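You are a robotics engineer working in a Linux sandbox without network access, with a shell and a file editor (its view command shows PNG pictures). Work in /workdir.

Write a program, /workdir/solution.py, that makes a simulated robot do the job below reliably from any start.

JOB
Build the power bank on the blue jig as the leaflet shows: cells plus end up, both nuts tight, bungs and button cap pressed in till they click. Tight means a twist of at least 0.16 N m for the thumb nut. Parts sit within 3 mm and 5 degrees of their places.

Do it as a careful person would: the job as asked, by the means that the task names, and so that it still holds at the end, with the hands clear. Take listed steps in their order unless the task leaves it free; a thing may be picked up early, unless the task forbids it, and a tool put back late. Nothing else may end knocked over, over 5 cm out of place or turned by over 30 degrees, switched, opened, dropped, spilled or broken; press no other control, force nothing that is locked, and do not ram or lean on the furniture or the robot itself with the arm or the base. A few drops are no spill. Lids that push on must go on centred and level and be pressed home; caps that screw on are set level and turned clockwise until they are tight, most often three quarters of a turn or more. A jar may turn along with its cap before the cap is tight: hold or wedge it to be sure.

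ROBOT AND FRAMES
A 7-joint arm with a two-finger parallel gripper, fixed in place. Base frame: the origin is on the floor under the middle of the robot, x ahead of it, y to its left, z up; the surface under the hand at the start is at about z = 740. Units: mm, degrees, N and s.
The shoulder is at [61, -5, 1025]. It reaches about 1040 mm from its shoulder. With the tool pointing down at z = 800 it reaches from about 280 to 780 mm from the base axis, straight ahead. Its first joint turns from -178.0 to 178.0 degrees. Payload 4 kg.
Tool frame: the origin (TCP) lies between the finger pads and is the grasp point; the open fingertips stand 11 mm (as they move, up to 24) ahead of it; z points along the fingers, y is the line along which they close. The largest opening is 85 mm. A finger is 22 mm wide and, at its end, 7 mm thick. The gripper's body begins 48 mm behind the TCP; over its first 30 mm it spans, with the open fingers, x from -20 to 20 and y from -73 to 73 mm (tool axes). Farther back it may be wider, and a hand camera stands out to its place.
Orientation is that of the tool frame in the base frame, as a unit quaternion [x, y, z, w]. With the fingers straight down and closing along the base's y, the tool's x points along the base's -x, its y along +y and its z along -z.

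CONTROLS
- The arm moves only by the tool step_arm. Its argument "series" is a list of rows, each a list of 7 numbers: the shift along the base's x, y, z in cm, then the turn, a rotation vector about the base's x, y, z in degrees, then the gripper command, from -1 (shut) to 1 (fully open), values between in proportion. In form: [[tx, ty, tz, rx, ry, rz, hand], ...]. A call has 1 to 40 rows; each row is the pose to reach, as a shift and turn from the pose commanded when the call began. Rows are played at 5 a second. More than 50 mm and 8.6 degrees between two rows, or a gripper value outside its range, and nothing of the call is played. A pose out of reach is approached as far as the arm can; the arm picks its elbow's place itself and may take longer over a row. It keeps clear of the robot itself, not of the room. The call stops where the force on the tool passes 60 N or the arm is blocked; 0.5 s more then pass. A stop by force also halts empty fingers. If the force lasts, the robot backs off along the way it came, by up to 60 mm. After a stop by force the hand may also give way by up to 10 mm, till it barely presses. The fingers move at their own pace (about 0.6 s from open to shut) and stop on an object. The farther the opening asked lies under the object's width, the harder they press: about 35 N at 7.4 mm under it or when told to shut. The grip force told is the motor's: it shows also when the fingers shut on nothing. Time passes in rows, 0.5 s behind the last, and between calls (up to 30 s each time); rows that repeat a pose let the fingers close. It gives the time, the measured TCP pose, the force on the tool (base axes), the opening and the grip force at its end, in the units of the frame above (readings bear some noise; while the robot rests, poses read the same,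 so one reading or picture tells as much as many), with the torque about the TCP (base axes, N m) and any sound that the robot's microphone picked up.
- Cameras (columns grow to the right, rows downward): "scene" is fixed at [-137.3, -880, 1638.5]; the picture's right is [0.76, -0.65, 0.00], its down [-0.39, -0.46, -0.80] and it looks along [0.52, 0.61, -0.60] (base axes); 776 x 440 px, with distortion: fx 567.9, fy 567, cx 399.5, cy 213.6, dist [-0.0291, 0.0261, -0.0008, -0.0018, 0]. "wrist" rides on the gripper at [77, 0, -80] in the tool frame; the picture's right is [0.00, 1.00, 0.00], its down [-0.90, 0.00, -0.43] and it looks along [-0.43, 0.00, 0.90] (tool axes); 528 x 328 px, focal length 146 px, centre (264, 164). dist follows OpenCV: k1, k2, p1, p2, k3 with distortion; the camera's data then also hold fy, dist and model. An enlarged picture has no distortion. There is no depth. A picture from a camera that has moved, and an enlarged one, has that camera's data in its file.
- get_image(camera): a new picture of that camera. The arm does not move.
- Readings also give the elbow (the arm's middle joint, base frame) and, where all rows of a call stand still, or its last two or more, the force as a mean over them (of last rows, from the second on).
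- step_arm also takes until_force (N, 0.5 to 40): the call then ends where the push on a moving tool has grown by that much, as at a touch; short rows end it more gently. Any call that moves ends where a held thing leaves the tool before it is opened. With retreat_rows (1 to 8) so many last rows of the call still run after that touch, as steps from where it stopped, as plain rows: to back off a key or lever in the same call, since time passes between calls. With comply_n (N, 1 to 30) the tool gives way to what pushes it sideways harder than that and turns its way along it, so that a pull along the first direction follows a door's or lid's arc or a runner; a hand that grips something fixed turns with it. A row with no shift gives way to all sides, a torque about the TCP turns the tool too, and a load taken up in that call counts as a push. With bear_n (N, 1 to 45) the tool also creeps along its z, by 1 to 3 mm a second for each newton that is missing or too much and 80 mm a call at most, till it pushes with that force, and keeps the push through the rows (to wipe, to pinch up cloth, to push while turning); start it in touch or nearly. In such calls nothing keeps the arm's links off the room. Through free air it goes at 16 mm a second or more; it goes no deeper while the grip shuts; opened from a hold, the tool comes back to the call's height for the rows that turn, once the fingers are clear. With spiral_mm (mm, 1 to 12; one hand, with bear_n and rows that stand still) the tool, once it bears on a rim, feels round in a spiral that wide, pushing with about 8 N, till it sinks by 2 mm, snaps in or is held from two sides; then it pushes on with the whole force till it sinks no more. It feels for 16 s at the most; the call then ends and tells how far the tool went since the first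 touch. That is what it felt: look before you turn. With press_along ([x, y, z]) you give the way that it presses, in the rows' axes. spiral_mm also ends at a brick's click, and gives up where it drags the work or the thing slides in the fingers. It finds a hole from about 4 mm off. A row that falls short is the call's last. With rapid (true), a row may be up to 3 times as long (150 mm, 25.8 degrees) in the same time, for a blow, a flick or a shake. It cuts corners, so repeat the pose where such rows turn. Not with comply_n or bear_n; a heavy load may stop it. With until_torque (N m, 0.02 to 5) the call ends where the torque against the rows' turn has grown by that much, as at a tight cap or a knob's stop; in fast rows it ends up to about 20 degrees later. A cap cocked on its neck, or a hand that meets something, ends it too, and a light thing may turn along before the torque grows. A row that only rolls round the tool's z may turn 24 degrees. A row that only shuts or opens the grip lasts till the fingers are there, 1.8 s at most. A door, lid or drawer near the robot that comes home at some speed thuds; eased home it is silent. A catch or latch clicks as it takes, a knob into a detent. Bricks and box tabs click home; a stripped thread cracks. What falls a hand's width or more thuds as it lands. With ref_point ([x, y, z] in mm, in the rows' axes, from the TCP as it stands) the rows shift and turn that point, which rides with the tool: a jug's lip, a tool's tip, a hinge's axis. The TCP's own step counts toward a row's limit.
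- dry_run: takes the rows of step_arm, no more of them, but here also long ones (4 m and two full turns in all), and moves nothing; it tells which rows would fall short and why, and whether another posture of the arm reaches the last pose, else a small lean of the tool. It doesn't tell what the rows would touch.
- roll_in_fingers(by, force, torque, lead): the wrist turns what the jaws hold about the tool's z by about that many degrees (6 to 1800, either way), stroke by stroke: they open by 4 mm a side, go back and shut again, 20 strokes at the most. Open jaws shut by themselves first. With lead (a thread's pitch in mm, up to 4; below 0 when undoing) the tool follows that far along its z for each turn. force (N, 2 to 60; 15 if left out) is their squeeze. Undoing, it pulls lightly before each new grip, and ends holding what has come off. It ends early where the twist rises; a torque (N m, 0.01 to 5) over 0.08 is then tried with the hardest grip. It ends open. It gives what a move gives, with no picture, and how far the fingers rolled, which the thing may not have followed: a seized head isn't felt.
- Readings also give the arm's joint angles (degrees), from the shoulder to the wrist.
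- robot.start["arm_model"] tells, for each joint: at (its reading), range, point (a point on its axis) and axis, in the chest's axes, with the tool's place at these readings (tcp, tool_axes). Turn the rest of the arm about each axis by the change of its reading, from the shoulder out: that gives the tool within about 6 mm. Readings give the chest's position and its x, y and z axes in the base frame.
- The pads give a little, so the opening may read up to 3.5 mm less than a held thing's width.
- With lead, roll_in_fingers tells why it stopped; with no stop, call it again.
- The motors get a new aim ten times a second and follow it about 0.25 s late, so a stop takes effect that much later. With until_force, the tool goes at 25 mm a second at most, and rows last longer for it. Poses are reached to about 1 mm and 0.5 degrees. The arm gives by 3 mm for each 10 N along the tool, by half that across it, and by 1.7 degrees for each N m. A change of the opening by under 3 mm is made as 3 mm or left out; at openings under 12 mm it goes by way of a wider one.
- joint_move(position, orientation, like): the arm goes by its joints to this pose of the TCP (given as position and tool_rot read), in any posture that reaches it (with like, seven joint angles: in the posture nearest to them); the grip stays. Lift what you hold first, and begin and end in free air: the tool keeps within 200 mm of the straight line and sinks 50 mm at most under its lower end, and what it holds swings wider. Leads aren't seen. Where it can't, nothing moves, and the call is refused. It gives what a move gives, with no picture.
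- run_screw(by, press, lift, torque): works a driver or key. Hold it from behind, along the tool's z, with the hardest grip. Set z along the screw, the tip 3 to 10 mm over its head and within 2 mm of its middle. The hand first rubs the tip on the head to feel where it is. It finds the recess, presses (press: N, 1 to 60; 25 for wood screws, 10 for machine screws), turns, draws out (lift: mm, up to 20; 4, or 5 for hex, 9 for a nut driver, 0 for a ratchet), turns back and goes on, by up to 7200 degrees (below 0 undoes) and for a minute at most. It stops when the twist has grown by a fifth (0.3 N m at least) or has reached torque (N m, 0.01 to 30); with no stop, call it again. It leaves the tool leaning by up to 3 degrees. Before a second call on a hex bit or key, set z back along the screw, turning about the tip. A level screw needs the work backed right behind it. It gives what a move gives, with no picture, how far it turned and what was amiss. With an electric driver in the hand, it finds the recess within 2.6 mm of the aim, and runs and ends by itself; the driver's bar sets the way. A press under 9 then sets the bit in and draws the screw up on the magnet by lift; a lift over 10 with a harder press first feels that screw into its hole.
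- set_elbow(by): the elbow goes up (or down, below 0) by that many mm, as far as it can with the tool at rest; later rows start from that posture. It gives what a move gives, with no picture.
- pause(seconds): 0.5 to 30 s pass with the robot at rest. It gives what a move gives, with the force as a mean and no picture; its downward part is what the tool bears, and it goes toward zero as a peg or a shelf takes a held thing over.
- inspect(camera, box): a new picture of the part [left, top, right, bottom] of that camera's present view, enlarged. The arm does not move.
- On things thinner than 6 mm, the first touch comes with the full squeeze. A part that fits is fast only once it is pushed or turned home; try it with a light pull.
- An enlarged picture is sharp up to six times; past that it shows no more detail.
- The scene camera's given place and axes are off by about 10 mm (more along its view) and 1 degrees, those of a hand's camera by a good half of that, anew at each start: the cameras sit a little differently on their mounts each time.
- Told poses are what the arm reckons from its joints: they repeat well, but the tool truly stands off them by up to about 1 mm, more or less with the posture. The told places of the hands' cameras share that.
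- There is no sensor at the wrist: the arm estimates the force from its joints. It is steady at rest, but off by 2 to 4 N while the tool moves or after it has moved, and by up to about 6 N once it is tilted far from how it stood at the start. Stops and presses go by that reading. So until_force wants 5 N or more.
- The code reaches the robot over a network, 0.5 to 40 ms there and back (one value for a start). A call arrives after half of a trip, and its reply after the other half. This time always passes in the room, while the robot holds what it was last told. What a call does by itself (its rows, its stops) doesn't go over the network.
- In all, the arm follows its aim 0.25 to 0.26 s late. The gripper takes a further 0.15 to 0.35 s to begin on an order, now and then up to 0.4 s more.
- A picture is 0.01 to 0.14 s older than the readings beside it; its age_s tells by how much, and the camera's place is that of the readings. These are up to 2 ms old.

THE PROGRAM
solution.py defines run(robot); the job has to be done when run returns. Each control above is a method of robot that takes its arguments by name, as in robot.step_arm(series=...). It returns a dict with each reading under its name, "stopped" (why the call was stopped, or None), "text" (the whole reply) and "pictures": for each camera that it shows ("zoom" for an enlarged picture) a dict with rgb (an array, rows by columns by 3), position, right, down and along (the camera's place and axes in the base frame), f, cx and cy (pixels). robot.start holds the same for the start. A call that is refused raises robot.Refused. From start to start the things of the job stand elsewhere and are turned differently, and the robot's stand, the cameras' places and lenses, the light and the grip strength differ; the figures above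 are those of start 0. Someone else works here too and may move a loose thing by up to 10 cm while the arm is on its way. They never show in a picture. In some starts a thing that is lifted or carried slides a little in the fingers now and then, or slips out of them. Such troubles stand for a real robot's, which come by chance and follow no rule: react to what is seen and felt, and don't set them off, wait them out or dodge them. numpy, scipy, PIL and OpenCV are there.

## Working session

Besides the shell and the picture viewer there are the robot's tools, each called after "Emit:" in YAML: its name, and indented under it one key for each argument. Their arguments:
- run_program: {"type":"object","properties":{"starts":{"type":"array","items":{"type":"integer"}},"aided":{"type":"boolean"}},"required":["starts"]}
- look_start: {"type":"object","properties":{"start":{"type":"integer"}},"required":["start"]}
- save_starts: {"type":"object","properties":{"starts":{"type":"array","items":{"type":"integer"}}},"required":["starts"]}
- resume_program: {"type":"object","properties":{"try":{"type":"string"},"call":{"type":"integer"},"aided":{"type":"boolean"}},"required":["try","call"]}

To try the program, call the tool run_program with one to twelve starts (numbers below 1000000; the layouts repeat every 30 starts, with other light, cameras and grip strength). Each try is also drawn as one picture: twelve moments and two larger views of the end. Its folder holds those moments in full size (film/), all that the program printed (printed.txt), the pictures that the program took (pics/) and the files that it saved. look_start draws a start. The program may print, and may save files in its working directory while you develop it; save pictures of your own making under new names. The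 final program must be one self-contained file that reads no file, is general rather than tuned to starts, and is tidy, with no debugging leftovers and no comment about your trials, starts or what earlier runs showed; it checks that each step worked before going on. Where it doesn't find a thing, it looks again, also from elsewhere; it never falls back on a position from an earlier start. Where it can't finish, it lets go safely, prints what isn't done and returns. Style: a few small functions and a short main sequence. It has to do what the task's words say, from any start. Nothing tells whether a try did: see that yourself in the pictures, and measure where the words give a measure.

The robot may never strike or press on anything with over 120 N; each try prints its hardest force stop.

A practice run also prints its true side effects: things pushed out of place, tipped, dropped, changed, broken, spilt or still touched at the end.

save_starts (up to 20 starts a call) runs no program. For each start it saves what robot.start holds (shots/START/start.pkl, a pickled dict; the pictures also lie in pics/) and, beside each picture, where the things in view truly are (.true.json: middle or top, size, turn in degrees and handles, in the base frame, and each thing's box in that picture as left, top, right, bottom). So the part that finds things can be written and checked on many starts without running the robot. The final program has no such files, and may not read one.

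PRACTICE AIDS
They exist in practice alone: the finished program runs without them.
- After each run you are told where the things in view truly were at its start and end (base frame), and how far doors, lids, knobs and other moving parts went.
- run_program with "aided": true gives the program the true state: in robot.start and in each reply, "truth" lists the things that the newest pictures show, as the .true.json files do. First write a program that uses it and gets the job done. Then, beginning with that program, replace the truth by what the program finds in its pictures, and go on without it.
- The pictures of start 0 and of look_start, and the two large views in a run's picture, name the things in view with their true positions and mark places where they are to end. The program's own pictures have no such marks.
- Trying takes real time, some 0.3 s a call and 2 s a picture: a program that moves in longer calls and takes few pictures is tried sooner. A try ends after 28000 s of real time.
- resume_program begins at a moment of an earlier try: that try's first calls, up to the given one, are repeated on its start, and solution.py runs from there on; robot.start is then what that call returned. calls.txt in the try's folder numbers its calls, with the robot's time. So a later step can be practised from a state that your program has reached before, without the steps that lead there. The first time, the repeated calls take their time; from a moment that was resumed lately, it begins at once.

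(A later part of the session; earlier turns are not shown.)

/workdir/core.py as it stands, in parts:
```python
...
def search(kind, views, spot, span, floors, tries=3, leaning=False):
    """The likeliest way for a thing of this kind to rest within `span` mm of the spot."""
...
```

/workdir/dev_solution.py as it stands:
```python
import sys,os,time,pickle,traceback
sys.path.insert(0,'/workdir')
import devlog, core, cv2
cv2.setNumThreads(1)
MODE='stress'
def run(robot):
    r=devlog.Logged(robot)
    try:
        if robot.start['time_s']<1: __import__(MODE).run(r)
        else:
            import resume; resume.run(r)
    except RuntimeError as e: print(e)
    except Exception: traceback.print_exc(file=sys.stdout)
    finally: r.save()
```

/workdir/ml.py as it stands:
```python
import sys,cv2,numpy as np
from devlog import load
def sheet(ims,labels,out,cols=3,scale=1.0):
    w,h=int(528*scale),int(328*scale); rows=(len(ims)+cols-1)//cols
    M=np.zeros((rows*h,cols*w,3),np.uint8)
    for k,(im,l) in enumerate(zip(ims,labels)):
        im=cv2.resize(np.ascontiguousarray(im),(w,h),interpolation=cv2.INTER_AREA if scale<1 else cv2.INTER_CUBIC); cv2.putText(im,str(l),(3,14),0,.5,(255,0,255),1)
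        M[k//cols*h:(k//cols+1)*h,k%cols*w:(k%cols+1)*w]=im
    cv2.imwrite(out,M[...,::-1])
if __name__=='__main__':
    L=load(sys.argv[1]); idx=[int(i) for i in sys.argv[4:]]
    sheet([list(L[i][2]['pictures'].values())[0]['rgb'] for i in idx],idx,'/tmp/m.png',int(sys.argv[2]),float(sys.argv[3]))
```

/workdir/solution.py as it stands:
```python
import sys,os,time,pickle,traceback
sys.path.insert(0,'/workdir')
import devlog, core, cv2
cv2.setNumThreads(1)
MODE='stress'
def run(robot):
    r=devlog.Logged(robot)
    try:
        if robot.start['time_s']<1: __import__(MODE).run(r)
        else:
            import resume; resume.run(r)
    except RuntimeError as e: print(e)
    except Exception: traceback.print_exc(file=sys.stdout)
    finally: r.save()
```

```bash
cd /workdir; sed -i "s/^MODE=.*/MODE='core'/" dev_solution.py; cp dev_solution.py solution.py
```

```text
(no output)
```

Emit:
run_program:
  starts: [188,189,190,191,192,193,194,195,196,197,198,199]

```text
start 188: the program ran to its end; ended at 1860 s after 839 calls; force stops 0; side effects: none; picture: runs/032_start188/film.png
truly, at the start (base frame, mm): cell cradle middle [666.0, 458.0, 800.0], turned -73.0 degrees; round cell middle [383.0, 439.0, 772.0], turned 170.0 degrees; round cell middle [316.0, 422.0, 772.0], turned -49.0 degrees; round cell middle [511.0, 430.0, 780.0], turned 10.0 degrees; round cell middle [430.0, 597.0, 772.0], turned 63.0 degrees; round cell middle [596.0, 479.0, 772.0], turned -21.0 degrees; round cell middle [682.0, 304.0, 772.0], turned -5.0 degrees; brass pillar middle [385.0, 177.0, 763.0], turned 163.0 degrees; nylon spacer middle [345.0, 1.0, 744.0], turned -173.0 degrees; brass pillar middle [439.0, 476.0, 763.0], turned 38.0 degrees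; nylon spacer middle [392.0, -201.0, 744.0], turned -18.0 degrees; contact bar middle [523.0, -20.0, 760.0], turned -90.0 degrees; booster board middle [588.0, -20.0, 762.0], turned -90.0 degrees; case sleeve middle [802.0, 568.0, 785.0], turned 39.0 degrees; port lid middle [653.0, -20.0, 760.0], turned -90.0 degrees; thumb nut middle [625.0, 255.0, 746.0], turned -158.0 degrees
truly, at the end (base frame, mm): cell cradle middle [546.0, 205.0, 812.0], turned -90.0 degrees; case sleeve middle [546.0, 204.0, 807.0], turned 90.0 degrees; port lid middle [546.0, 204.0, 857.0], turned 90.0 degrees; thumb nut middle [546.0, 136.0, 867.0], turned 166.0 degrees; thumb nut middle [546.0, 274.0, 867.0], turned -58.0 degrees; dust bung middle [546.0, 172.0, 862.0], turned -90.0 degrees; dust bung middle [546.0, 237.0, 862.0], turned 89.0 degrees; button cap middle [546.0, 204.0, 862.0], turned 151.0 degrees; cell stand middle [536.0, 455.0, 751.0], turned -90.0 degrees; leaflet middle [848.0, 203.0, 873.0], turned -86.0 degrees; kit board middle [591.0, -85.0, 749.0], turned -90.0 degrees
lid: stopped in row 9: the held thing left the tool; trying again
button cap: the button cap was not gripped; trying again
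bung: stopped in row 8: the held thing left the tool; trying again
bung: stopped in row 8: the held thing left the tool; trying again
The power bank is built.
real time 3496 cpu 215 MB 381 calls 840 pics 224

start 189: the program ran to its end; ended at 1621 s after 706 calls; force stops 0; side effects: none; picture: runs/032_start189/film.png
truly, at the start (base frame, mm): cell cradle middle [703.0, 99.0, 800.0], turned 106.0 degrees; round cell middle [458.0, 486.0, 772.0], turned 124.0 degrees; round cell middle [335.0, 371.0, 772.0], turned -143.0 degrees; round cell middle [452.0, 343.0, 772.0], turned 3.0 degrees; round cell middle [638.0, 508.0, 772.0], turned 166.0 degrees; round cell middle [572.0, 389.0, 780.0], turned 115.0 degrees; round cell middle [734.0, 250.0, 772.0], turned 26.0 degrees; brass pillar middle [434.0, 104.0, 763.0], turned 37.0 degrees; nylon spacer middle [434.0, -253.0, 744.0], turned -29.0 degrees; brass pillar middle [441.0, 193.0, 763.0], turned 73.0 degrees; nylon spacer middle [335.0, -92.0, 744.0], turned 77.0 degrees; contact bar middle [523.0, -120.0, 760.0], turned -90.0 degrees; booster board middle [588.0, -120.0, 762.0], turned -90.0 degrees; case sleeve middle [813.0, 410.0, 785.0], turned -160.0 degrees; port lid middle [653.0, -120.0, 760.0], turned -90.0 degrees; thumb nut middle [785.0, -255.0, 746.0], turned -144.0 degrees
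truly, at the end (base frame, mm): cell cradle middle [546.0, 105.0, 812.0], turned -90.0 degrees; case sleeve middle [547.0, 105.0, 807.0], turned -90.0 degrees; port lid middle [547.0, 105.0, 857.0], turned 90.0 degrees; thumb nut middle [546.0, 174.0, 867.0], turned 155.0 degrees; thumb nut middle [546.0, 36.0, 867.0], turned -104.0 degrees; dust bung middle [547.0, 73.0, 862.0], turned -90.0 degrees; dust bung middle [547.0, 137.0, 862.0], turned -90.0 degrees; button cap middle [547.0, 105.0, 862.0], turned -86.0 degrees; cell stand middle [549.0, 362.0, 751.0], turned -85.0 degrees; leaflet middle [910.0, 43.0, 873.0], turned -88.0 degrees; kit board middle [591.0, -185.0, 749.0], turned -90.0 degrees
thumb nut: stopped in row 11: the held thing left the tool; trying again
thumb nut: the thumb nut has moved; trying again
button cap: stopped in row 17: the held thing left the tool; trying again
The power bank is built.
real time 3040 cpu 211 MB 383 calls 707 pics 215

start 190: the program ran to its end; ended at 1628 s after 703 calls; force stops 0; side effects: none; picture: runs/032_start190/film.png
truly, at the start (base frame, mm): cell cradle middle [653.0, 297.0, 800.0], turned -95.0 degrees; round cell middle [292.0, 490.0, 772.0], turned 111.0 degrees; round cell middle [372.0, 338.0, 772.0], turned -78.0 degrees; round cell middle [511.0, 380.0, 780.0], turned 10.0 degrees; round cell middle [659.0, 578.0, 772.0], turned -11.0 degrees; round cell middle [561.0, 430.0, 780.0], turned 110.0 degrees; round cell middle [716.0, 314.0, 772.0], turned 90.0 degrees; brass pillar middle [348.0, 229.0, 763.0], turned 47.0 degrees; brass pillar middle [453.0, 413.0, 763.0], turned 108.0 degrees; nylon spacer middle [396.0, 130.0, 744.0], turned 178.0 degrees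; contact bar middle [523.0, -70.0, 760.0], turned -90.0 degrees; booster board middle [588.0, -70.0, 762.0], turned -90.0 degrees; case sleeve middle [755.0, 527.0, 785.0], turned 57.0 degrees; port lid middle [653.0, -70.0, 760.0], turned -90.0 degrees; thumb nut middle [830.0, -121.0, 746.0], turned 137.0 degrees; thumb nut middle [673.0, 167.0, 746.0], turned 149.0 degrees
truly, at the end (base frame, mm): cell cradle middle [546.0, 156.0, 812.0], turned 90.0 degrees; case sleeve middle [547.0, 155.0, 807.0], turned 90.0 degrees; port lid middle [547.0, 155.0, 857.0], turned 90.0 degrees; thumb nut middle [547.0, 225.0, 867.0], turned 76.0 degrees; thumb nut middle [547.0, 87.0, 867.0], turned 122.0 degrees; dust bung middle [547.0, 123.0, 862.0], turned 90.0 degrees; dust bung middle [547.0, 187.0, 862.0], turned -90.0 degrees; button cap middle [547.0, 155.0, 862.0], turned -166.0 degrees; cell stand middle [536.0, 405.0, 751.0], turned -90.0 degrees; leaflet middle [890.0, 195.0, 873.0], turned -92.0 degrees; kit board middle [591.0, -135.0, 749.0], turned -90.0 degrees
board: stopped in row 6: the held thing left the tool; trying again
The power bank is built.
real time 3062 cpu 196 MB 378 calls 704 pics 207

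start 191: the program ran to its end; ended at 1863 s after 814 calls; force stops 0; side effects: none; picture: runs/032_start191/film.png
truly, at the start (base frame, mm): cell cradle middle [344.0, 346.0, 800.0], turned 60.0 degrees; round cell middle [630.0, 493.0, 772.0], turned -82.0 degrees; round cell middle [511.0, 480.0, 780.0], turned -40.0 degrees; round cell middle [457.0, 250.0, 772.0], turned 25.0 degrees; round cell middle [535.0, 625.0, 772.0], turned -152.0 degrees; round cell middle [561.0, 480.0, 780.0], turned 110.0 degrees; round cell middle [688.0, 225.0, 772.0], turned -61.0 degrees; brass pillar middle [418.0, 184.0, 763.0], turned -162.0 degrees; nylon spacer middle [730.0, -80.0, 744.0], turned 79.0 degrees; brass pillar middle [461.0, 328.0, 763.0], turned 115.0 degrees; nylon spacer middle [742.0, -282.0, 744.0], turned 30.0 degrees; contact bar middle [523.0, -20.0, 760.0], turned -90.0 degrees; booster board middle [588.0, -20.0, 762.0], turned -90.0 degrees; case sleeve middle [695.0, 533.0, 785.0], turned 98.0 degrees; port lid middle [653.0, -20.0, 760.0], turned -90.0 degrees; thumb nut middle [775.0, -51.0, 746.0], turned -77.0 degrees
truly, at the end (base frame, mm): cell cradle middle [547.0, 205.0, 812.0], turned 90.0 degrees; case sleeve middle [546.0, 205.0, 807.0], turned -90.0 degrees; port lid middle [547.0, 206.0, 857.0], turned 90.0 degrees; thumb nut middle [547.0, 274.0, 867.0], turned -75.0 degrees; thumb nut middle [547.0, 136.0, 867.0], turned -69.0 degrees; dust bung middle [547.0, 174.0, 862.0], turned 90.0 degrees; dust bung middle [547.0, 238.0, 862.0], turned 90.0 degrees; button cap middle [547.0, 206.0, 862.0], turned -9.0 degrees; cell stand middle [536.0, 455.0, 751.0], turned -90.0 degrees; leaflet middle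 [872.0, 200.0, 873.0], turned -86.0 degrees; kit board middle [591.0, -85.0, 749.0], turned -90.0 degrees
cradle: stopped in row 5: the held thing left the tool; trying again
cell: stopped in row 6: the held thing left the tool; trying again
cell: the cell has moved; trying again
bung: stopped in row 5: the held thing left the tool; trying again
The power bank is built.
real time 3362 cpu 237 MB 372 calls 815 pics 240

start 192: the program ran to its end; ended at 1445 s after 621 calls; force stops 0; side effects: none; picture: runs/032_start192/film.png
truly, at the start (base frame, mm): cell cradle middle [458.0, 552.0, 800.0], turned 149.0 degrees; round cell middle [428.0, 432.0, 772.0], turned 48.0 degrees; round cell middle [524.0, 381.0, 780.0], turned -42.0 degrees; round cell middle [469.0, 201.0, 772.0], turned -146.0 degrees; round cell middle [803.0, 427.0, 772.0], turned -83.0 degrees; round cell middle [574.0, 380.0, 780.0], turned 108.0 degrees; round cell middle [728.0, 261.0, 772.0], turned -93.0 degrees; brass pillar middle [603.0, 103.0, 763.0], turned 7.0 degrees; nylon spacer middle [785.0, -305.0, 744.0], turned -127.0 degrees; brass pillar middle [646.0, 463.0, 763.0], turned 155.0 degrees; nylon spacer middle [344.0, -122.0, 744.0], turned -127.0 degrees; contact bar middle [523.0, -120.0, 760.0], turned -90.0 degrees; booster board middle [588.0, -120.0, 762.0], turned -90.0 degrees; case sleeve middle [683.0, 139.0, 785.0], turned 123.0 degrees; port lid middle [653.0, -120.0, 760.0], turned -90.0 degrees; thumb nut middle [415.0, 85.0, 746.0], turned -52.0 degrees
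truly, at the end (base frame, mm): cell cradle middle [547.0, 105.0, 812.0], turned 90.0 degrees; case sleeve middle [546.0, 106.0, 807.0], turned -90.0 degrees; port lid middle [547.0, 105.0, 857.0], turned 90.0 degrees; thumb nut middle [547.0, 36.0, 867.0], turned -91.0 degrees; thumb nut middle [547.0, 174.0, 867.0], turned -138.0 degrees; dust bung middle [547.0, 73.0, 862.0], turned -90.0 degrees; dust bung middle [547.0, 137.0, 862.0], turned -90.0 degrees; button cap middle [547.0, 105.0, 862.0], turned 30.0 degrees; cell stand middle [548.0, 356.0, 751.0], turned -92.0 degrees; leaflet middle [896.0, 164.0, 873.0], turned -92.0 degrees; kit board middle [591.0, -185.0, 749.0], turned -90.0 degrees
The power bank is built.
real time 2880 cpu 165 MB 372 calls 622 pics 185

start 193: the program ran to its end; ended at 1504 s after 651 calls; force stops 0; side effects: none; picture: runs/032_start193/film.png
truly, at the start (base frame, mm): cell cradle middle [728.0, 218.0, 800.0], turned 56.0 degrees; round cell middle [451.0, 521.0, 772.0], turned 62.0 degrees; round cell middle [383.0, 304.0, 772.0], turned 116.0 degrees; round cell middle [380.0, 254.0, 772.0], turned 123.0 degrees; round cell middle [668.0, 596.0, 772.0], turned -16.0 degrees; round cell middle [561.0, 430.0, 780.0], turned 110.0 degrees; round cell middle [638.0, 295.0, 772.0], turned 11.0 degrees; brass pillar middle [485.0, 73.0, 763.0], turned 10.0 degrees; nylon spacer middle [444.0, -231.0, 744.0], turned -176.0 degrees; brass pillar middle [646.0, 439.0, 763.0], turned 53.0 degrees; nylon spacer middle [407.0, 31.0, 744.0], turned 138.0 degrees; contact bar middle [558.0, -75.0, 760.0], turned -92.0 degrees; booster board middle [623.0, -78.0, 762.0], turned -92.0 degrees; case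 sleeve middle [788.0, 509.0, 785.0], turned -151.0 degrees; port lid middle [688.0, -81.0, 760.0], turned -92.0 degrees; thumb nut middle [786.0, -118.0, 746.0], turned -179.0 degrees
truly, at the end (base frame, mm): cell cradle middle [546.0, 155.0, 812.0], turned 90.0 degrees; case sleeve middle [546.0, 156.0, 807.0], turned 90.0 degrees; port lid middle [547.0, 156.0, 857.0], turned 90.0 degrees; thumb nut middle [546.0, 224.0, 867.0], turned 115.0 degrees; thumb nut middle [547.0, 86.0, 867.0], turned -30.0 degrees; dust bung middle [547.0, 188.0, 862.0], turned 90.0 degrees; dust bung middle [547.0, 123.0, 862.0], turned 90.0 degrees; button cap middle [547.0, 156.0, 862.0], turned 92.0 degrees; cell stand middle [536.0, 405.0, 751.0], turned -90.0 degrees; leaflet middle [905.0, 150.0, 873.0], turned -90.0 degrees; kit board middle [623.0, -143.0, 749.0], turned -92.0 degrees
sleeve: the sleeve was not gripped; trying again
The power bank is built.
real time 2962 cpu 175 MB 370 calls 652 pics 195

start 194: the program ran to its end; ended at 1498 s after 649 calls; force stops 0; side effects: none; picture: runs/032_start194/film.png
truly, at the start (base frame, mm): cell cradle middle [712.0, 105.0, 800.0], turned -81.0 degrees; round cell middle [498.0, 515.0, 772.0], turned 84.0 degrees; round cell middle [413.0, 399.0, 772.0], turned 60.0 degrees; round cell middle [511.0, 330.0, 780.0], turned 10.0 degrees; round cell middle [631.0, 486.0, 772.0], turned -88.0 degrees; round cell middle [742.0, 259.0, 772.0], turned 77.0 degrees; round cell middle [672.0, 324.0, 772.0], turned -27.0 degrees; brass pillar middle [654.0, 372.0, 763.0], turned 52.0 degrees; nylon spacer middle [630.0, -398.0, 744.0], turned -100.0 degrees; brass pillar middle [455.0,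 212.0, 763.0], turned -23.0 degrees; nylon spacer middle [418.0, -19.0, 744.0], turned 173.0 degrees; contact bar middle [532.0, -114.0, 760.0], turned -85.0 degrees; booster board middle [597.0, -108.0, 762.0], turned -85.0 degrees; case sleeve middle [754.0, 410.0, 785.0], turned -68.0 degrees; port lid middle [661.0, -103.0, 760.0], turned -85.0 degrees; thumb nut middle [721.0, -390.0, 746.0], turned 148.0 degrees
truly, at the end (base frame, mm): cell cradle middle [546.0, 105.0, 812.0], turned 90.0 degrees; case sleeve middle [546.0, 105.0, 807.0], turned 90.0 degrees; port lid middle [546.0, 105.0, 857.0], turned 90.0 degrees; thumb nut middle [546.0, 174.0, 867.0], turned 103.0 degrees; thumb nut middle [547.0, 36.0, 867.0], turned 18.0 degrees; dust bung middle [546.0, 137.0, 862.0], turned 90.0 degrees; dust bung middle [546.0, 74.0, 862.0], turned -90.0 degrees; button cap middle [546.0, 105.0, 862.0], turned -90.0 degrees; cell stand middle [536.0, 355.0, 751.0], turned -90.0 degrees; leaflet middle [900.0, 49.0, 873.0], turned -93.0 degrees; kit board middle [605.0, -173.0, 749.0], turned -85.0 degrees
The power bank is built.
real time 2952 cpu 171 MB 372 calls 649 pics 191

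start 195: the program ran to its end; ended at 1539 s after 654 calls; force stops 0; side effects: none; picture: runs/032_start195/film.png
truly, at the start (base frame, mm): cell cradle middle [645.0, 287.0, 800.0], turned 99.0 degrees; round cell middle [548.0, 584.0, 772.0], turned 6.0 degrees; round cell middle [385.0, 348.0, 772.0], turned -135.0 degrees; round cell middle [393.0, 296.0, 772.0], turned -51.0 degrees; round cell middle [721.0, 559.0, 772.0], turned -66.0 degrees; round cell middle [570.0, 422.0, 780.0], turned 109.0 degrees; round cell middle [697.0, 112.0, 772.0], turned -179.0 degrees; brass pillar middle [750.0, 269.0, 763.0], turned -66.0 degrees; nylon spacer middle [344.0, 118.0, 744.0], turned 125.0 degrees; brass pillar middle [378.0, 441.0, 763.0], turned -144.0 degrees; nylon spacer middle [709.0, 53.0, 744.0], turned -31.0 degrees; contact bar middle [523.0, -70.0, 760.0], turned -90.0 degrees; booster board middle [588.0, -70.0, 762.0], turned -90.0 degrees; case sleeve middle [753.0, 481.0, 785.0], turned -166.0 degrees; port lid middle [653.0, -70.0, 760.0], turned -90.0 degrees; thumb nut middle [374.0, -213.0, 746.0], turned -162.0 degrees
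truly, at the end (base frame, mm): cell cradle middle [546.0, 155.0, 812.0], turned -90.0 degrees; case sleeve middle [545.0, 155.0, 807.0], turned -90.0 degrees; port lid middle [546.0, 155.0, 857.0], turned 90.0 degrees; thumb nut middle [545.0, 86.0, 867.0], turned -151.0 degrees; thumb nut middle [546.0, 224.0, 867.0], turned -42.0 degrees; dust bung middle [546.0, 123.0, 862.0], turned 90.0 degrees; dust bung middle [546.0, 186.0, 862.0], turned 90.0 degrees; button cap middle [546.0, 155.0, 862.0], turned -74.0 degrees; cell stand middle [545.0, 397.0, 751.0], turned -91.0 degrees; leaflet middle [921.0, 201.0, 873.0], turned -89.0 degrees; kit board middle [591.0, -135.0, 749.0], turned -90.0 degrees
sleeve: stopped in row 4: the held thing left the tool; trying again
The power bank is built.
real time 3016 cpu 199 MB 369 calls 655 pics 198

start 196: the program ran to its end; ended at 1645 s after 719 calls; force stops 0; side effects: none; picture: runs/032_start196/film.png
truly, at the start (base frame, mm): cell cradle middle [637.0, 93.0, 800.0], turned 106.0 degrees; round cell middle [381.0, 498.0, 772.0], turned 53.0 degrees; round cell middle [366.0, 386.0, 772.0], turned 140.0 degrees; round cell middle [471.0, 282.0, 772.0], turned 8.0 degrees; round cell middle [509.0, 473.0, 772.0], turned -133.0 degrees; round cell middle [601.0, 363.0, 780.0], turned 116.0 degrees; round cell middle [738.0, 130.0, 772.0], turned 56.0 degrees; brass pillar middle [421.0, 389.0, 763.0], turned 69.0 degrees; nylon spacer middle [624.0, -262.0, 752.0], turned -20.0 degrees; brass pillar middle [556.0, 507.0, 763.0], turned 164.0 degrees; nylon spacer middle [287.0, 6.0, 744.0], turned -22.0 degrees; contact bar middle [523.0, -120.0, 760.0], turned -90.0 degrees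; booster board middle [588.0, -120.0, 762.0], turned -90.0 degrees; case sleeve middle [719.0, 401.0, 785.0], turned -84.0 degrees; port lid middle [653.0, -120.0, 760.0], turned -90.0 degrees; thumb nut middle [415.0, -260.0, 746.0], turned -80.0 degrees
truly, at the end (base frame, mm): cell cradle middle [546.0, 105.0, 812.0], turned -90.0 degrees; case sleeve middle [546.0, 105.0, 807.0], turned -90.0 degrees; port lid middle [547.0, 106.0, 857.0], turned 90.0 degrees; thumb nut middle [546.0, 36.0, 867.0], turned -77.0 degrees; thumb nut middle [546.0, 174.0, 867.0], turned 131.0 degrees; dust bung middle [547.0, 138.0, 862.0], turned 90.0 degrees; dust bung middle [547.0, 73.0, 862.0], turned -90.0 degrees; button cap middle [547.0, 106.0, 862.0], turned 165.0 degrees; cell stand middle [579.0, 335.0, 751.0], turned -84.0 degrees; leaflet middle [887.0, 50.0, 873.0], turned -95.0 degrees; kit board middle [591.0, -185.0, 749.0], turned -90.0 degrees
spacer: the spacer has moved; trying again
sleeve: stopped in row 4: the held thing left the tool; trying again
bung: stopped in row 3: the held thing left the tool; trying again
The power bank is built.
real time 3067 cpu 209 MB 368 calls 720 pics 215

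start 197: the program ran to its end; ended at 1866 s after 832 calls; force stops 0; side effects: none; picture: runs/032_start197/film.png
truly, at the start (base frame, mm): cell cradle middle [646.0, 48.0, 800.0], turned 103.0 degrees; round cell middle [378.0, 219.0, 772.0], turned -86.0 degrees; round cell middle [437.0, 279.0, 772.0], turned -106.0 degrees; round cell middle [423.0, 66.0, 772.0], turned 134.0 degrees; round cell middle [468.0, 392.0, 772.0], turned -102.0 degrees; round cell middle [561.0, 280.0, 780.0], turned 110.0 degrees; round cell middle [758.0, 57.0, 772.0], turned -150.0 degrees; brass pillar middle [689.0, -68.0, 763.0], turned 83.0 degrees; nylon spacer middle [421.0, -126.0, 744.0], turned -165.0 degrees; brass pillar middle [635.0, 262.0, 763.0], turned 146.0 degrees; nylon spacer middle [403.0, -96.0, 744.0], turned 164.0 degrees; contact bar middle [523.0, -220.0, 760.0], turned -90.0 degrees; booster board middle [588.0, -220.0, 762.0], turned -90.0 degrees; case sleeve middle [781.0, 386.0, 785.0], turned -129.0 degrees; port lid middle [653.0, -220.0, 760.0], turned -90.0 degrees; thumb nut middle [725.0, -206.0, 746.0], turned -57.0 degrees
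truly, at the end (base frame, mm): cell cradle middle [546.0, 5.0, 812.0], turned -90.0 degrees; case sleeve middle [545.0, 5.0, 807.0], turned 90.0 degrees; port lid middle [546.0, 4.0, 857.0], turned 90.0 degrees; thumb nut middle [546.0, -64.0, 867.0], turned -89.0 degrees; thumb nut middle [545.0, 74.0, 867.0], turned -117.0 degrees; dust bung middle [545.0, 37.0, 862.0], turned 91.0 degrees; dust bung middle [546.0, -28.0, 862.0], turned 91.0 degrees; button cap middle [546.0, 4.0, 862.0], turned -101.0 degrees; cell stand middle [536.0, 255.0, 751.0], turned -90.0 degrees; leaflet middle [898.0, -28.0, 873.0], turned -86.0 degrees; kit board middle [591.0, -285.0, 749.0], turned -90.0 degrees
cell: stopped in row 12: the held thing left the tool; trying again
bung: stopped in row 9: the held thing left the tool; trying again
The power bank is built.
real time 3327 cpu 241 MB 381 calls 833 pics 241

start 198: the program ran to its end; ended at 1728 s after 774 calls; force stops 0; side effects: none; picture: runs/032_start198/film.png
truly, at the start (base frame, mm): cell cradle middle [704.0, -12.0, 800.0], turned -142.0 degrees; round cell middle [477.0, 295.0, 772.0], turned 55.0 degrees; round cell middle [526.0, 173.0, 780.0], turned -40.0 degrees; round cell middle [411.0, -93.0, 772.0], turned 8.0 degrees; round cell middle [816.0, 218.0, 772.0], turned 148.0 degrees; round cell middle [577.0, 122.0, 780.0], turned -68.0 degrees; round cell middle [566.0, 23.0, 772.0], turned -118.0 degrees; brass pillar middle [402.0, 8.0, 763.0], turned -79.0 degrees; nylon spacer middle [416.0, -257.0, 744.0], turned 78.0 degrees; brass pillar middle [709.0, 282.0, 763.0], turned 144.0 degrees; nylon spacer middle [594.0, -517.0, 752.0], turned -56.0 degrees; contact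 bar middle [473.0, -336.0, 760.0], turned -92.0 degrees; booster board middle [538.0, -338.0, 762.0], turned -92.0 degrees; case sleeve middle [696.0, 167.0, 785.0], turned 144.0 degrees; port lid middle [603.0, -340.0, 760.0], turned -92.0 degrees; thumb nut middle [652.0, -143.0, 746.0], turned 11.0 degrees
truly, at the end (base frame, mm): cell cradle middle [546.0, -95.0, 812.0], turned 90.0 degrees; case sleeve middle [547.0, -95.0, 807.0], turned -90.0 degrees; port lid middle [547.0, -95.0, 857.0], turned -90.0 degrees; thumb nut middle [547.0, -164.0, 867.0], turned -16.0 degrees; thumb nut middle [546.0, -26.0, 867.0], turned -18.0 degrees; dust bung middle [546.0, -64.0, 862.0], turned 90.0 degrees; dust bung middle [547.0, -128.0, 862.0], turned 90.0 degrees; button cap middle [547.0, -95.0, 862.0], turned -152.0 degrees; cell stand middle [551.0, 148.0, 751.0], turned -90.0 degrees; leaflet middle [914.0, -23.0, 873.0], turned -88.0 degrees; kit board middle [539.0, -403.0, 749.0], turned -92.0 degrees
cell: stopped in row 6: the held thing left the tool; trying again
pillar: stopped in row 3: the held thing left the tool; trying again
board: stopped in row 8: the held thing left the tool; trying again
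The power bank is built.
real time 3184 cpu 218 MB 372 calls 775 pics 224

start 199: the program ran to its end; ended at 1555 s after 658 calls; force stops 0; side effects: none; picture: runs/032_start199/film.png
truly, at the start (base frame, mm): cell cradle middle [751.0, 135.0, 800.0], turned -172.0 degrees; round cell middle [407.0, 400.0, 772.0], turned -38.0 degrees; round cell middle [477.0, 216.0, 772.0], turned -108.0 degrees; round cell middle [495.0, 62.0, 772.0], turned 120.0 degrees; round cell middle [527.0, 474.0, 772.0], turned -172.0 degrees; round cell middle [628.0, 339.0, 780.0], turned 107.0 degrees; round cell middle [685.0, -22.0, 772.0], turned 26.0 degrees; brass pillar middle [691.0, 68.0, 763.0], turned 98.0 degrees; nylon spacer middle [787.0, -339.0, 744.0], turned -14.0 degrees; brass pillar middle [539.0, 39.0, 763.0], turned 83.0 degrees; nylon spacer middle [487.0, -106.0, 744.0], turned 82.0 degrees; contact bar middle [573.0, -170.0, 760.0], turned -90.0 degrees; booster board middle [638.0, -170.0, 762.0], turned -90.0 degrees; case sleeve middle [846.0, 378.0, 785.0], turned -179.0 degrees; port lid middle [703.0, -170.0, 760.0], turned -90.0 degrees; thumb nut middle [371.0, -207.0, 746.0], turned -163.0 degrees
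truly, at the end (base frame, mm): cell cradle middle [596.0, 55.0, 812.0], turned -90.0 degrees; case sleeve middle [597.0, 55.0, 807.0], turned -90.0 degrees; port lid middle [597.0, 55.0, 857.0], turned 90.0 degrees; thumb nut middle [596.0, -14.0, 867.0], turned -164.0 degrees; thumb nut middle [596.0, 124.0, 867.0], turned -74.0 degrees; dust bung middle [597.0, 23.0, 862.0], turned 91.0 degrees; dust bung middle [597.0, 88.0, 862.0], turned 90.0 degrees; button cap middle [597.0, 55.0, 862.0], turned 30.0 degrees; cell stand middle [602.0, 316.0, 751.0], turned -93.0 degrees; leaflet middle [953.0, 7.0, 873.0], turned -90.0 degrees; kit board middle [641.0, -235.0, 749.0], turned -90.0 degrees
The power bank is built.
real time 3044 cpu 187 MB 372 calls 659 pics 197
```

```bash
cd /workdir; rm -f /tmp/m.png; cat ends.py; python ends.py 032; grep -l "No click\|Not done" runs/032_*/printed.txt
```

```text
import sys,cv2,glob,numpy as np
ims=[]
for d in sorted(glob.glob(f'/workdir/runs/{sys.argv[1]}_*')):
    a=cv2.imread(sorted(glob.glob(d+'/film/*'))[-1])
    h=cv2.cvtColor(a,cv2.COLOR_BGR2HSV); m=((h[...,0]<17)&(h[...,1]>130)&(h[...,2]>40)).astype(np.float32)
    c=cv2.minMaxLoc(cv2.GaussianBlur(m,(0,0),9))[3]
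    im=cv2.resize(cv2.getRectSubPix(a,(72,86),(c[0],c[1]-4)),None,fx=3,fy=3,interpolation=cv2.INTER_CUBIC); cv2.putText(im,d.split('start')[-1],(5,20),0,.7,(255,0,255),2); ims.append(im)
ims+=[0*ims[0]]*(-len(ims)%6)
cv2.imwrite('/tmp/m.png',np.vstack([np.hstack(ims[i:i+6]) for i in range(0,len(ims),6)]))
```

View /tmp/m.png

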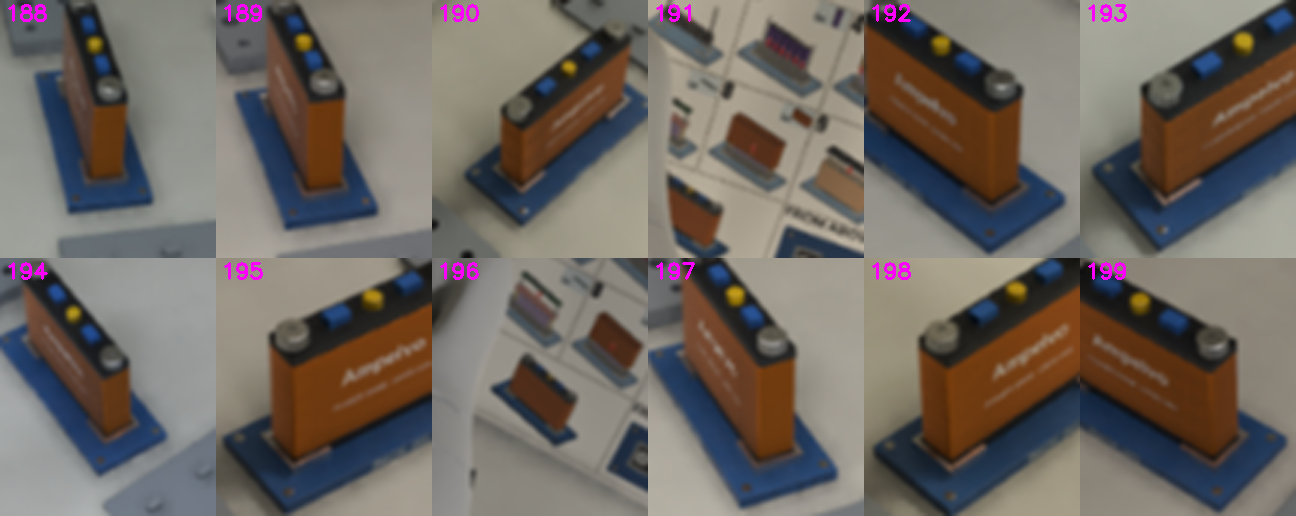

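```bash
cd /workdir; rm -f /tmp/m.png; cat vs.py; for s in 191 196 197 198; do echo == $s; grep -n "SEAT\|seat" runs/032_start$s/trace.txt | head -30 | cut -c1-140 | grep -i "pillar\|bung" | head -5; ls runs/032_start$s/ | tail -3; done; sed -n 1,20p runs/032_start191/trace.txt | cut -c1-160
```

```text
"""vs.py run cols scale names... : sheet of annotated views"""
import sys,glob,cv2
from ml import sheet
d=sorted(glob.glob('/workdir/runs/'+sys.argv[1]+'*'))[0]; F=[]
for a in sys.argv[4:]:
    lo,_,hi=a.partition('-'); F+=[f for f in sorted(glob.glob(d+'/v*.jpg')) if int(lo)<=int(f.split('/v')[-1][:4])<=int(hi or lo)]
sheet([cv2.imread(f)[...,::-1] for f in F],[f.split('/v')[-1][:-4] for f in F],'/tmp/m.png',int(sys.argv[2]),float(sys.argv[3]))
== 191
v0806_1.jpg
v0806_2.jpg
v0813_1.jpg
== 196
v0711_1.jpg
v0711_2.jpg
v0718_1.jpg
== 197
v0824_1.jpg
v0824_2.jpg
v0831_1.jpg
== 198
v0766_1.jpg
v0766_2.jpg
v0773_1.jpg
[18] lower [4, 0, -4, -8] end [-0.0, 0.18, 0.12] True [-0.1, 1.7, 0.3] [-0.14, -0.04, 0.01] 0.0
[20] jig jig(546.7,205.2,746.1 y90.0 t0.0 s0.72) 0.83 [0.43, 0.35, 0.62] [1.63, -2.65, 5.68] [-0.64, -0.27, -0.06]
[51] stock jig(546.7,205.2,746.1 y90.0 t0.0 s0.72) leaflet(812.2,68.3,767.4 y93.8 t0.8 s0.44) tray(592.2,-84.5,744.1 y-90.1 t0.0 s0.49) rack(536.8,455.7,752.6 y
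[51] checkpoint 51
[51] ===== cradle 0
[54] astray [6.4, 14.3, -51.9, 122.7, 19.4, 39.8, -20.0] [50.57, 8.31, 0.0, 123.99, 0.0, 37.7, -0.0] [-0.44, -0.61, 0.44]
[61] measure cradle(344.8,346.7,751.8 y59.7 t0.1 s0.80) cradle(344.8,346.6,751.8 y59.7 t0.1 s0.80)
[61] plan 1.66 26 [11, 11] drop 0 tool z [-0.09, -0.15, -0.99] [0.0, -0.17, -0.98] held [4.17, -0.0, 36.81]
[63] hover cradle(344.7,346.1,751.9 y59.7 t0.1 s0.64) [-0.03, -0.56, 0.02]
[65] lower [0] end [-0.36, -0.05, -0.24] False [-0.6, 0.1, -0.7] [-0.01, -0.01, -0.02] 37.4
[66] grip 26.1 22.6 [-0.6, 0.2, -0.8]
[69] TROUBLE stopped in row 5: the held thing left the tool
[75] around False cradle(345.3,352.1,751.3 y63.1 t0.1 s0.81)
[81] measure cradle(345.3,351.8,751.9 y63.1 t0.2 s0.82) cradle(345.3,351.8,751.9 y63.1 t0.2 s0.81)
[81] plan 1.68 26 [11, 11] drop 0 tool z [-0.0, 0.0, -1.0] [0.0, 0.0, -1.0] held [-19.0, -0.0, 37.17]
[83] hover cradle(345.6,351.6,751.9 y63.0 t0.2 s0.59) [0.22, -0.24, 0.02]
[85] lower [0] end [0.19, -0.15, 0.07] False [0.1, 1.4, -0.2] [-0.16, 0.11, -0.03] 37.4
[86] grip 26.1 22.7 [0.1, 1.3, -0.7]
[89] held 0.73 shift [-0.01, 0.1, -0.24] turn [0.0, -0.05, 0.0] 26.1
[89] held 0.76 shift [-0.03, 0.11, -0.26] turn [0.0, -0.3, 0.01] 26.1
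```

```bash
cd /workdir; rm -f /tmp/m.png; python - <<'E'
import glob,re,cv2,numpy as np
ims=[]
for s in (191,196,197,198):
    d=f'runs/032_start{s}'
    t=open(d+'/trace.txt').read()
    bar=int(re.search(r'\[(\d+)\] ===== contact bar',t).group(1))
    F=sorted(glob.glob(d+'/v*.jpg'))
    f=[x for x in F if int(x.split('/v')[-1][:4])<=bar][-1]
    for g in (f,F[-1]):
        im=cv2.resize(cv2.imread(g),(528,328)); cv2.putText(im,f'{s} '+g.split('/')[-1],(5,20),0,.6,(255,0,255),2); ims.append(im)
cv2.imwrite('/tmp/m.png',np.vstack([np.hstack([ims[0],ims[4],ims[6]]),np.hstack([ims[1],ims[3],ims[2]])]))
E
```

```text
(no output)
```

View /tmp/m.png

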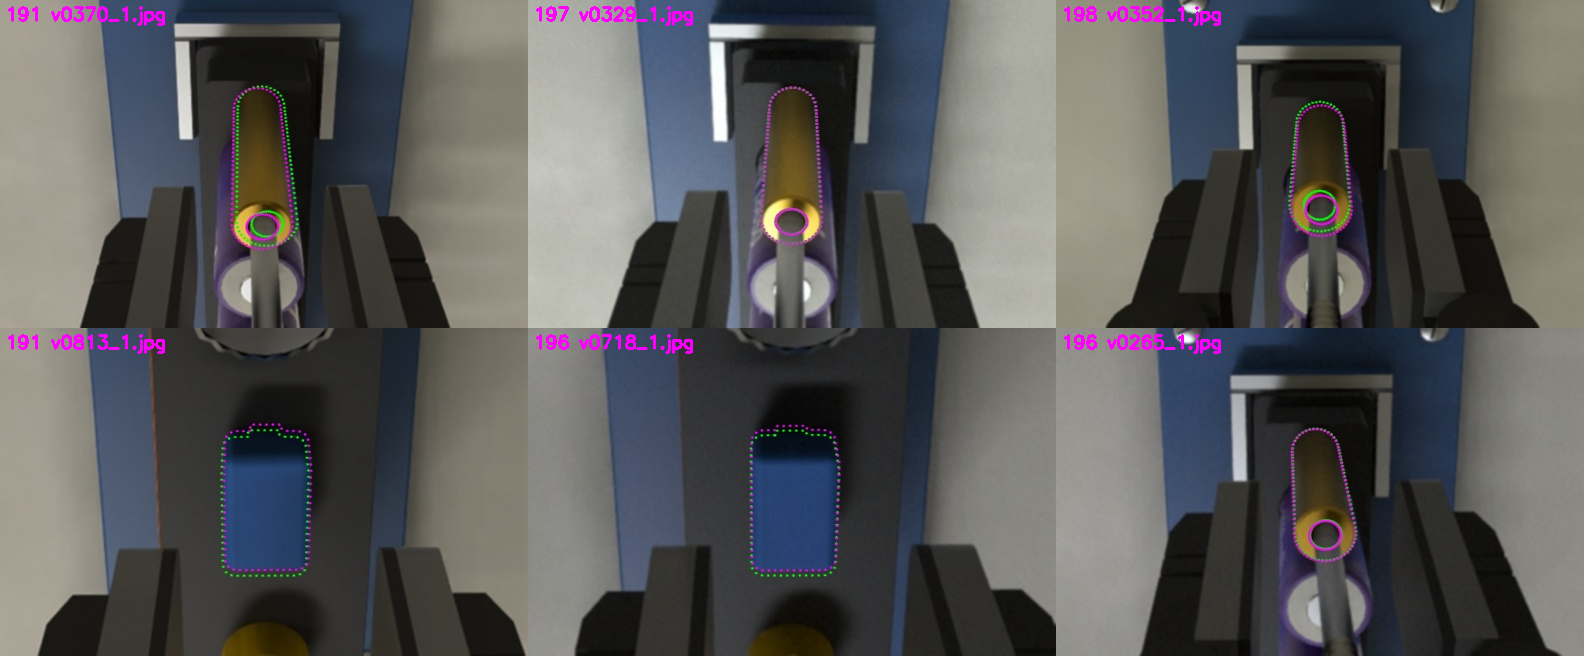

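```bash
cd /workdir; rm -f /tmp/m.png; python - <<'E'
import glob,re,cv2,numpy as np
rows=[]
for s in (191,197,198):
    d=f'runs/032_start{s}'
    t=open(d+'/trace.txt').read()
    marks=[int(m) for m in re.findall(r'\[(\d+)\] ===== (?:cell|pillar)',t)][1:7]
    F=sorted(glob.glob(d+'/v*.jpg')); row=[]
    for m in marks:
        g=[x for x in F if int(x.split('/v')[-1][:4])<=m][-1]
        im=cv2.resize(cv2.imread(g),(528,328))[:,150:378].copy(); cv2.putText(im,f'{s} '+g.split('/')[-1][:5],(5,20),0,.6,(255,0,255),2); row.append(im)
    rows.append(np.hstack(row))
cv2.imwrite('/tmp/m.png',np.vstack(rows))
E
head -5 runs/032_start191/calls.txt | cut -c1-200; ls runs/032_start191/pics | head -5;  ls runs/032_start191/pics | wc -l
```

```text
1 4.6 s step_arm
2 7.9 s step_arm
3 8.0 s inspect
4 13.2 s step_arm
5 13.2 s inspect
000_scene.json
000_scene.png
000_wrist.json
000_wrist.png
004_zoom.json
480
```

View /tmp/m.png

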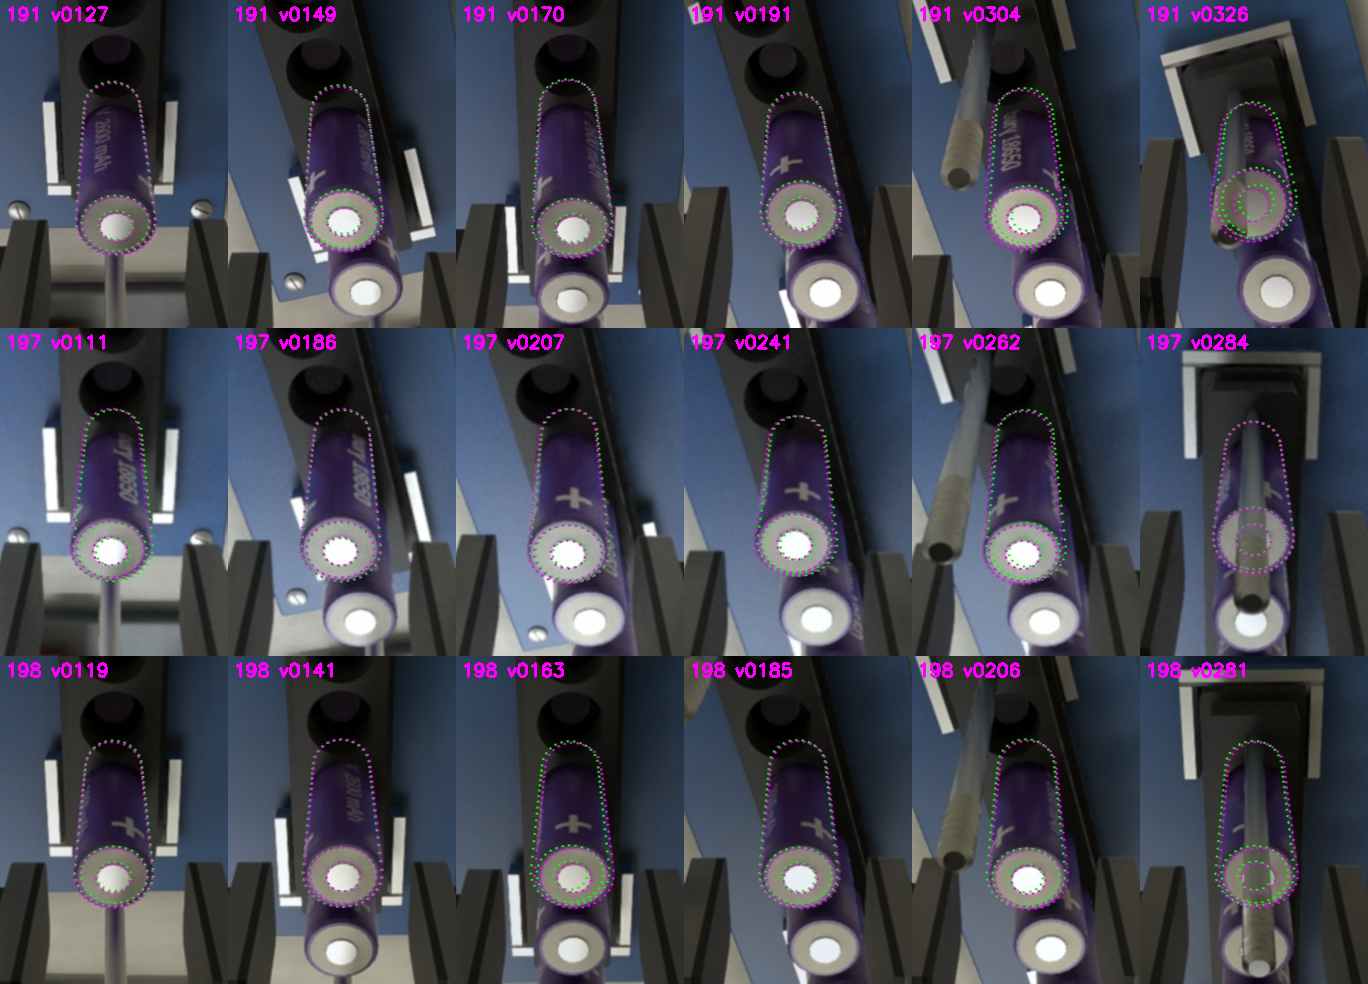

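```bash
cd /workdir; python mkfinal.py && cp final.py solution.py && cp final.py old/final_033.py; grep -n "open(\|import \|DBG\|truth" solution.py
```

```text
1641 lines; longer than 110: []
unused local scan score
unused local scan score
unused local spots layer
unused local spots layer
unused arg press_in plan
8:from contextlib import contextmanager, suppress
9:from copy import copy
10:from dataclasses import dataclass, field
11:from functools import lru_cache
12:from itertools import islice, product
14:import cv2
15:import numpy as np
16:from numpy.linalg import inv, norm
17:from scipy.spatial import ConvexHull
18:from scipy.spatial.transform import Rotation
```

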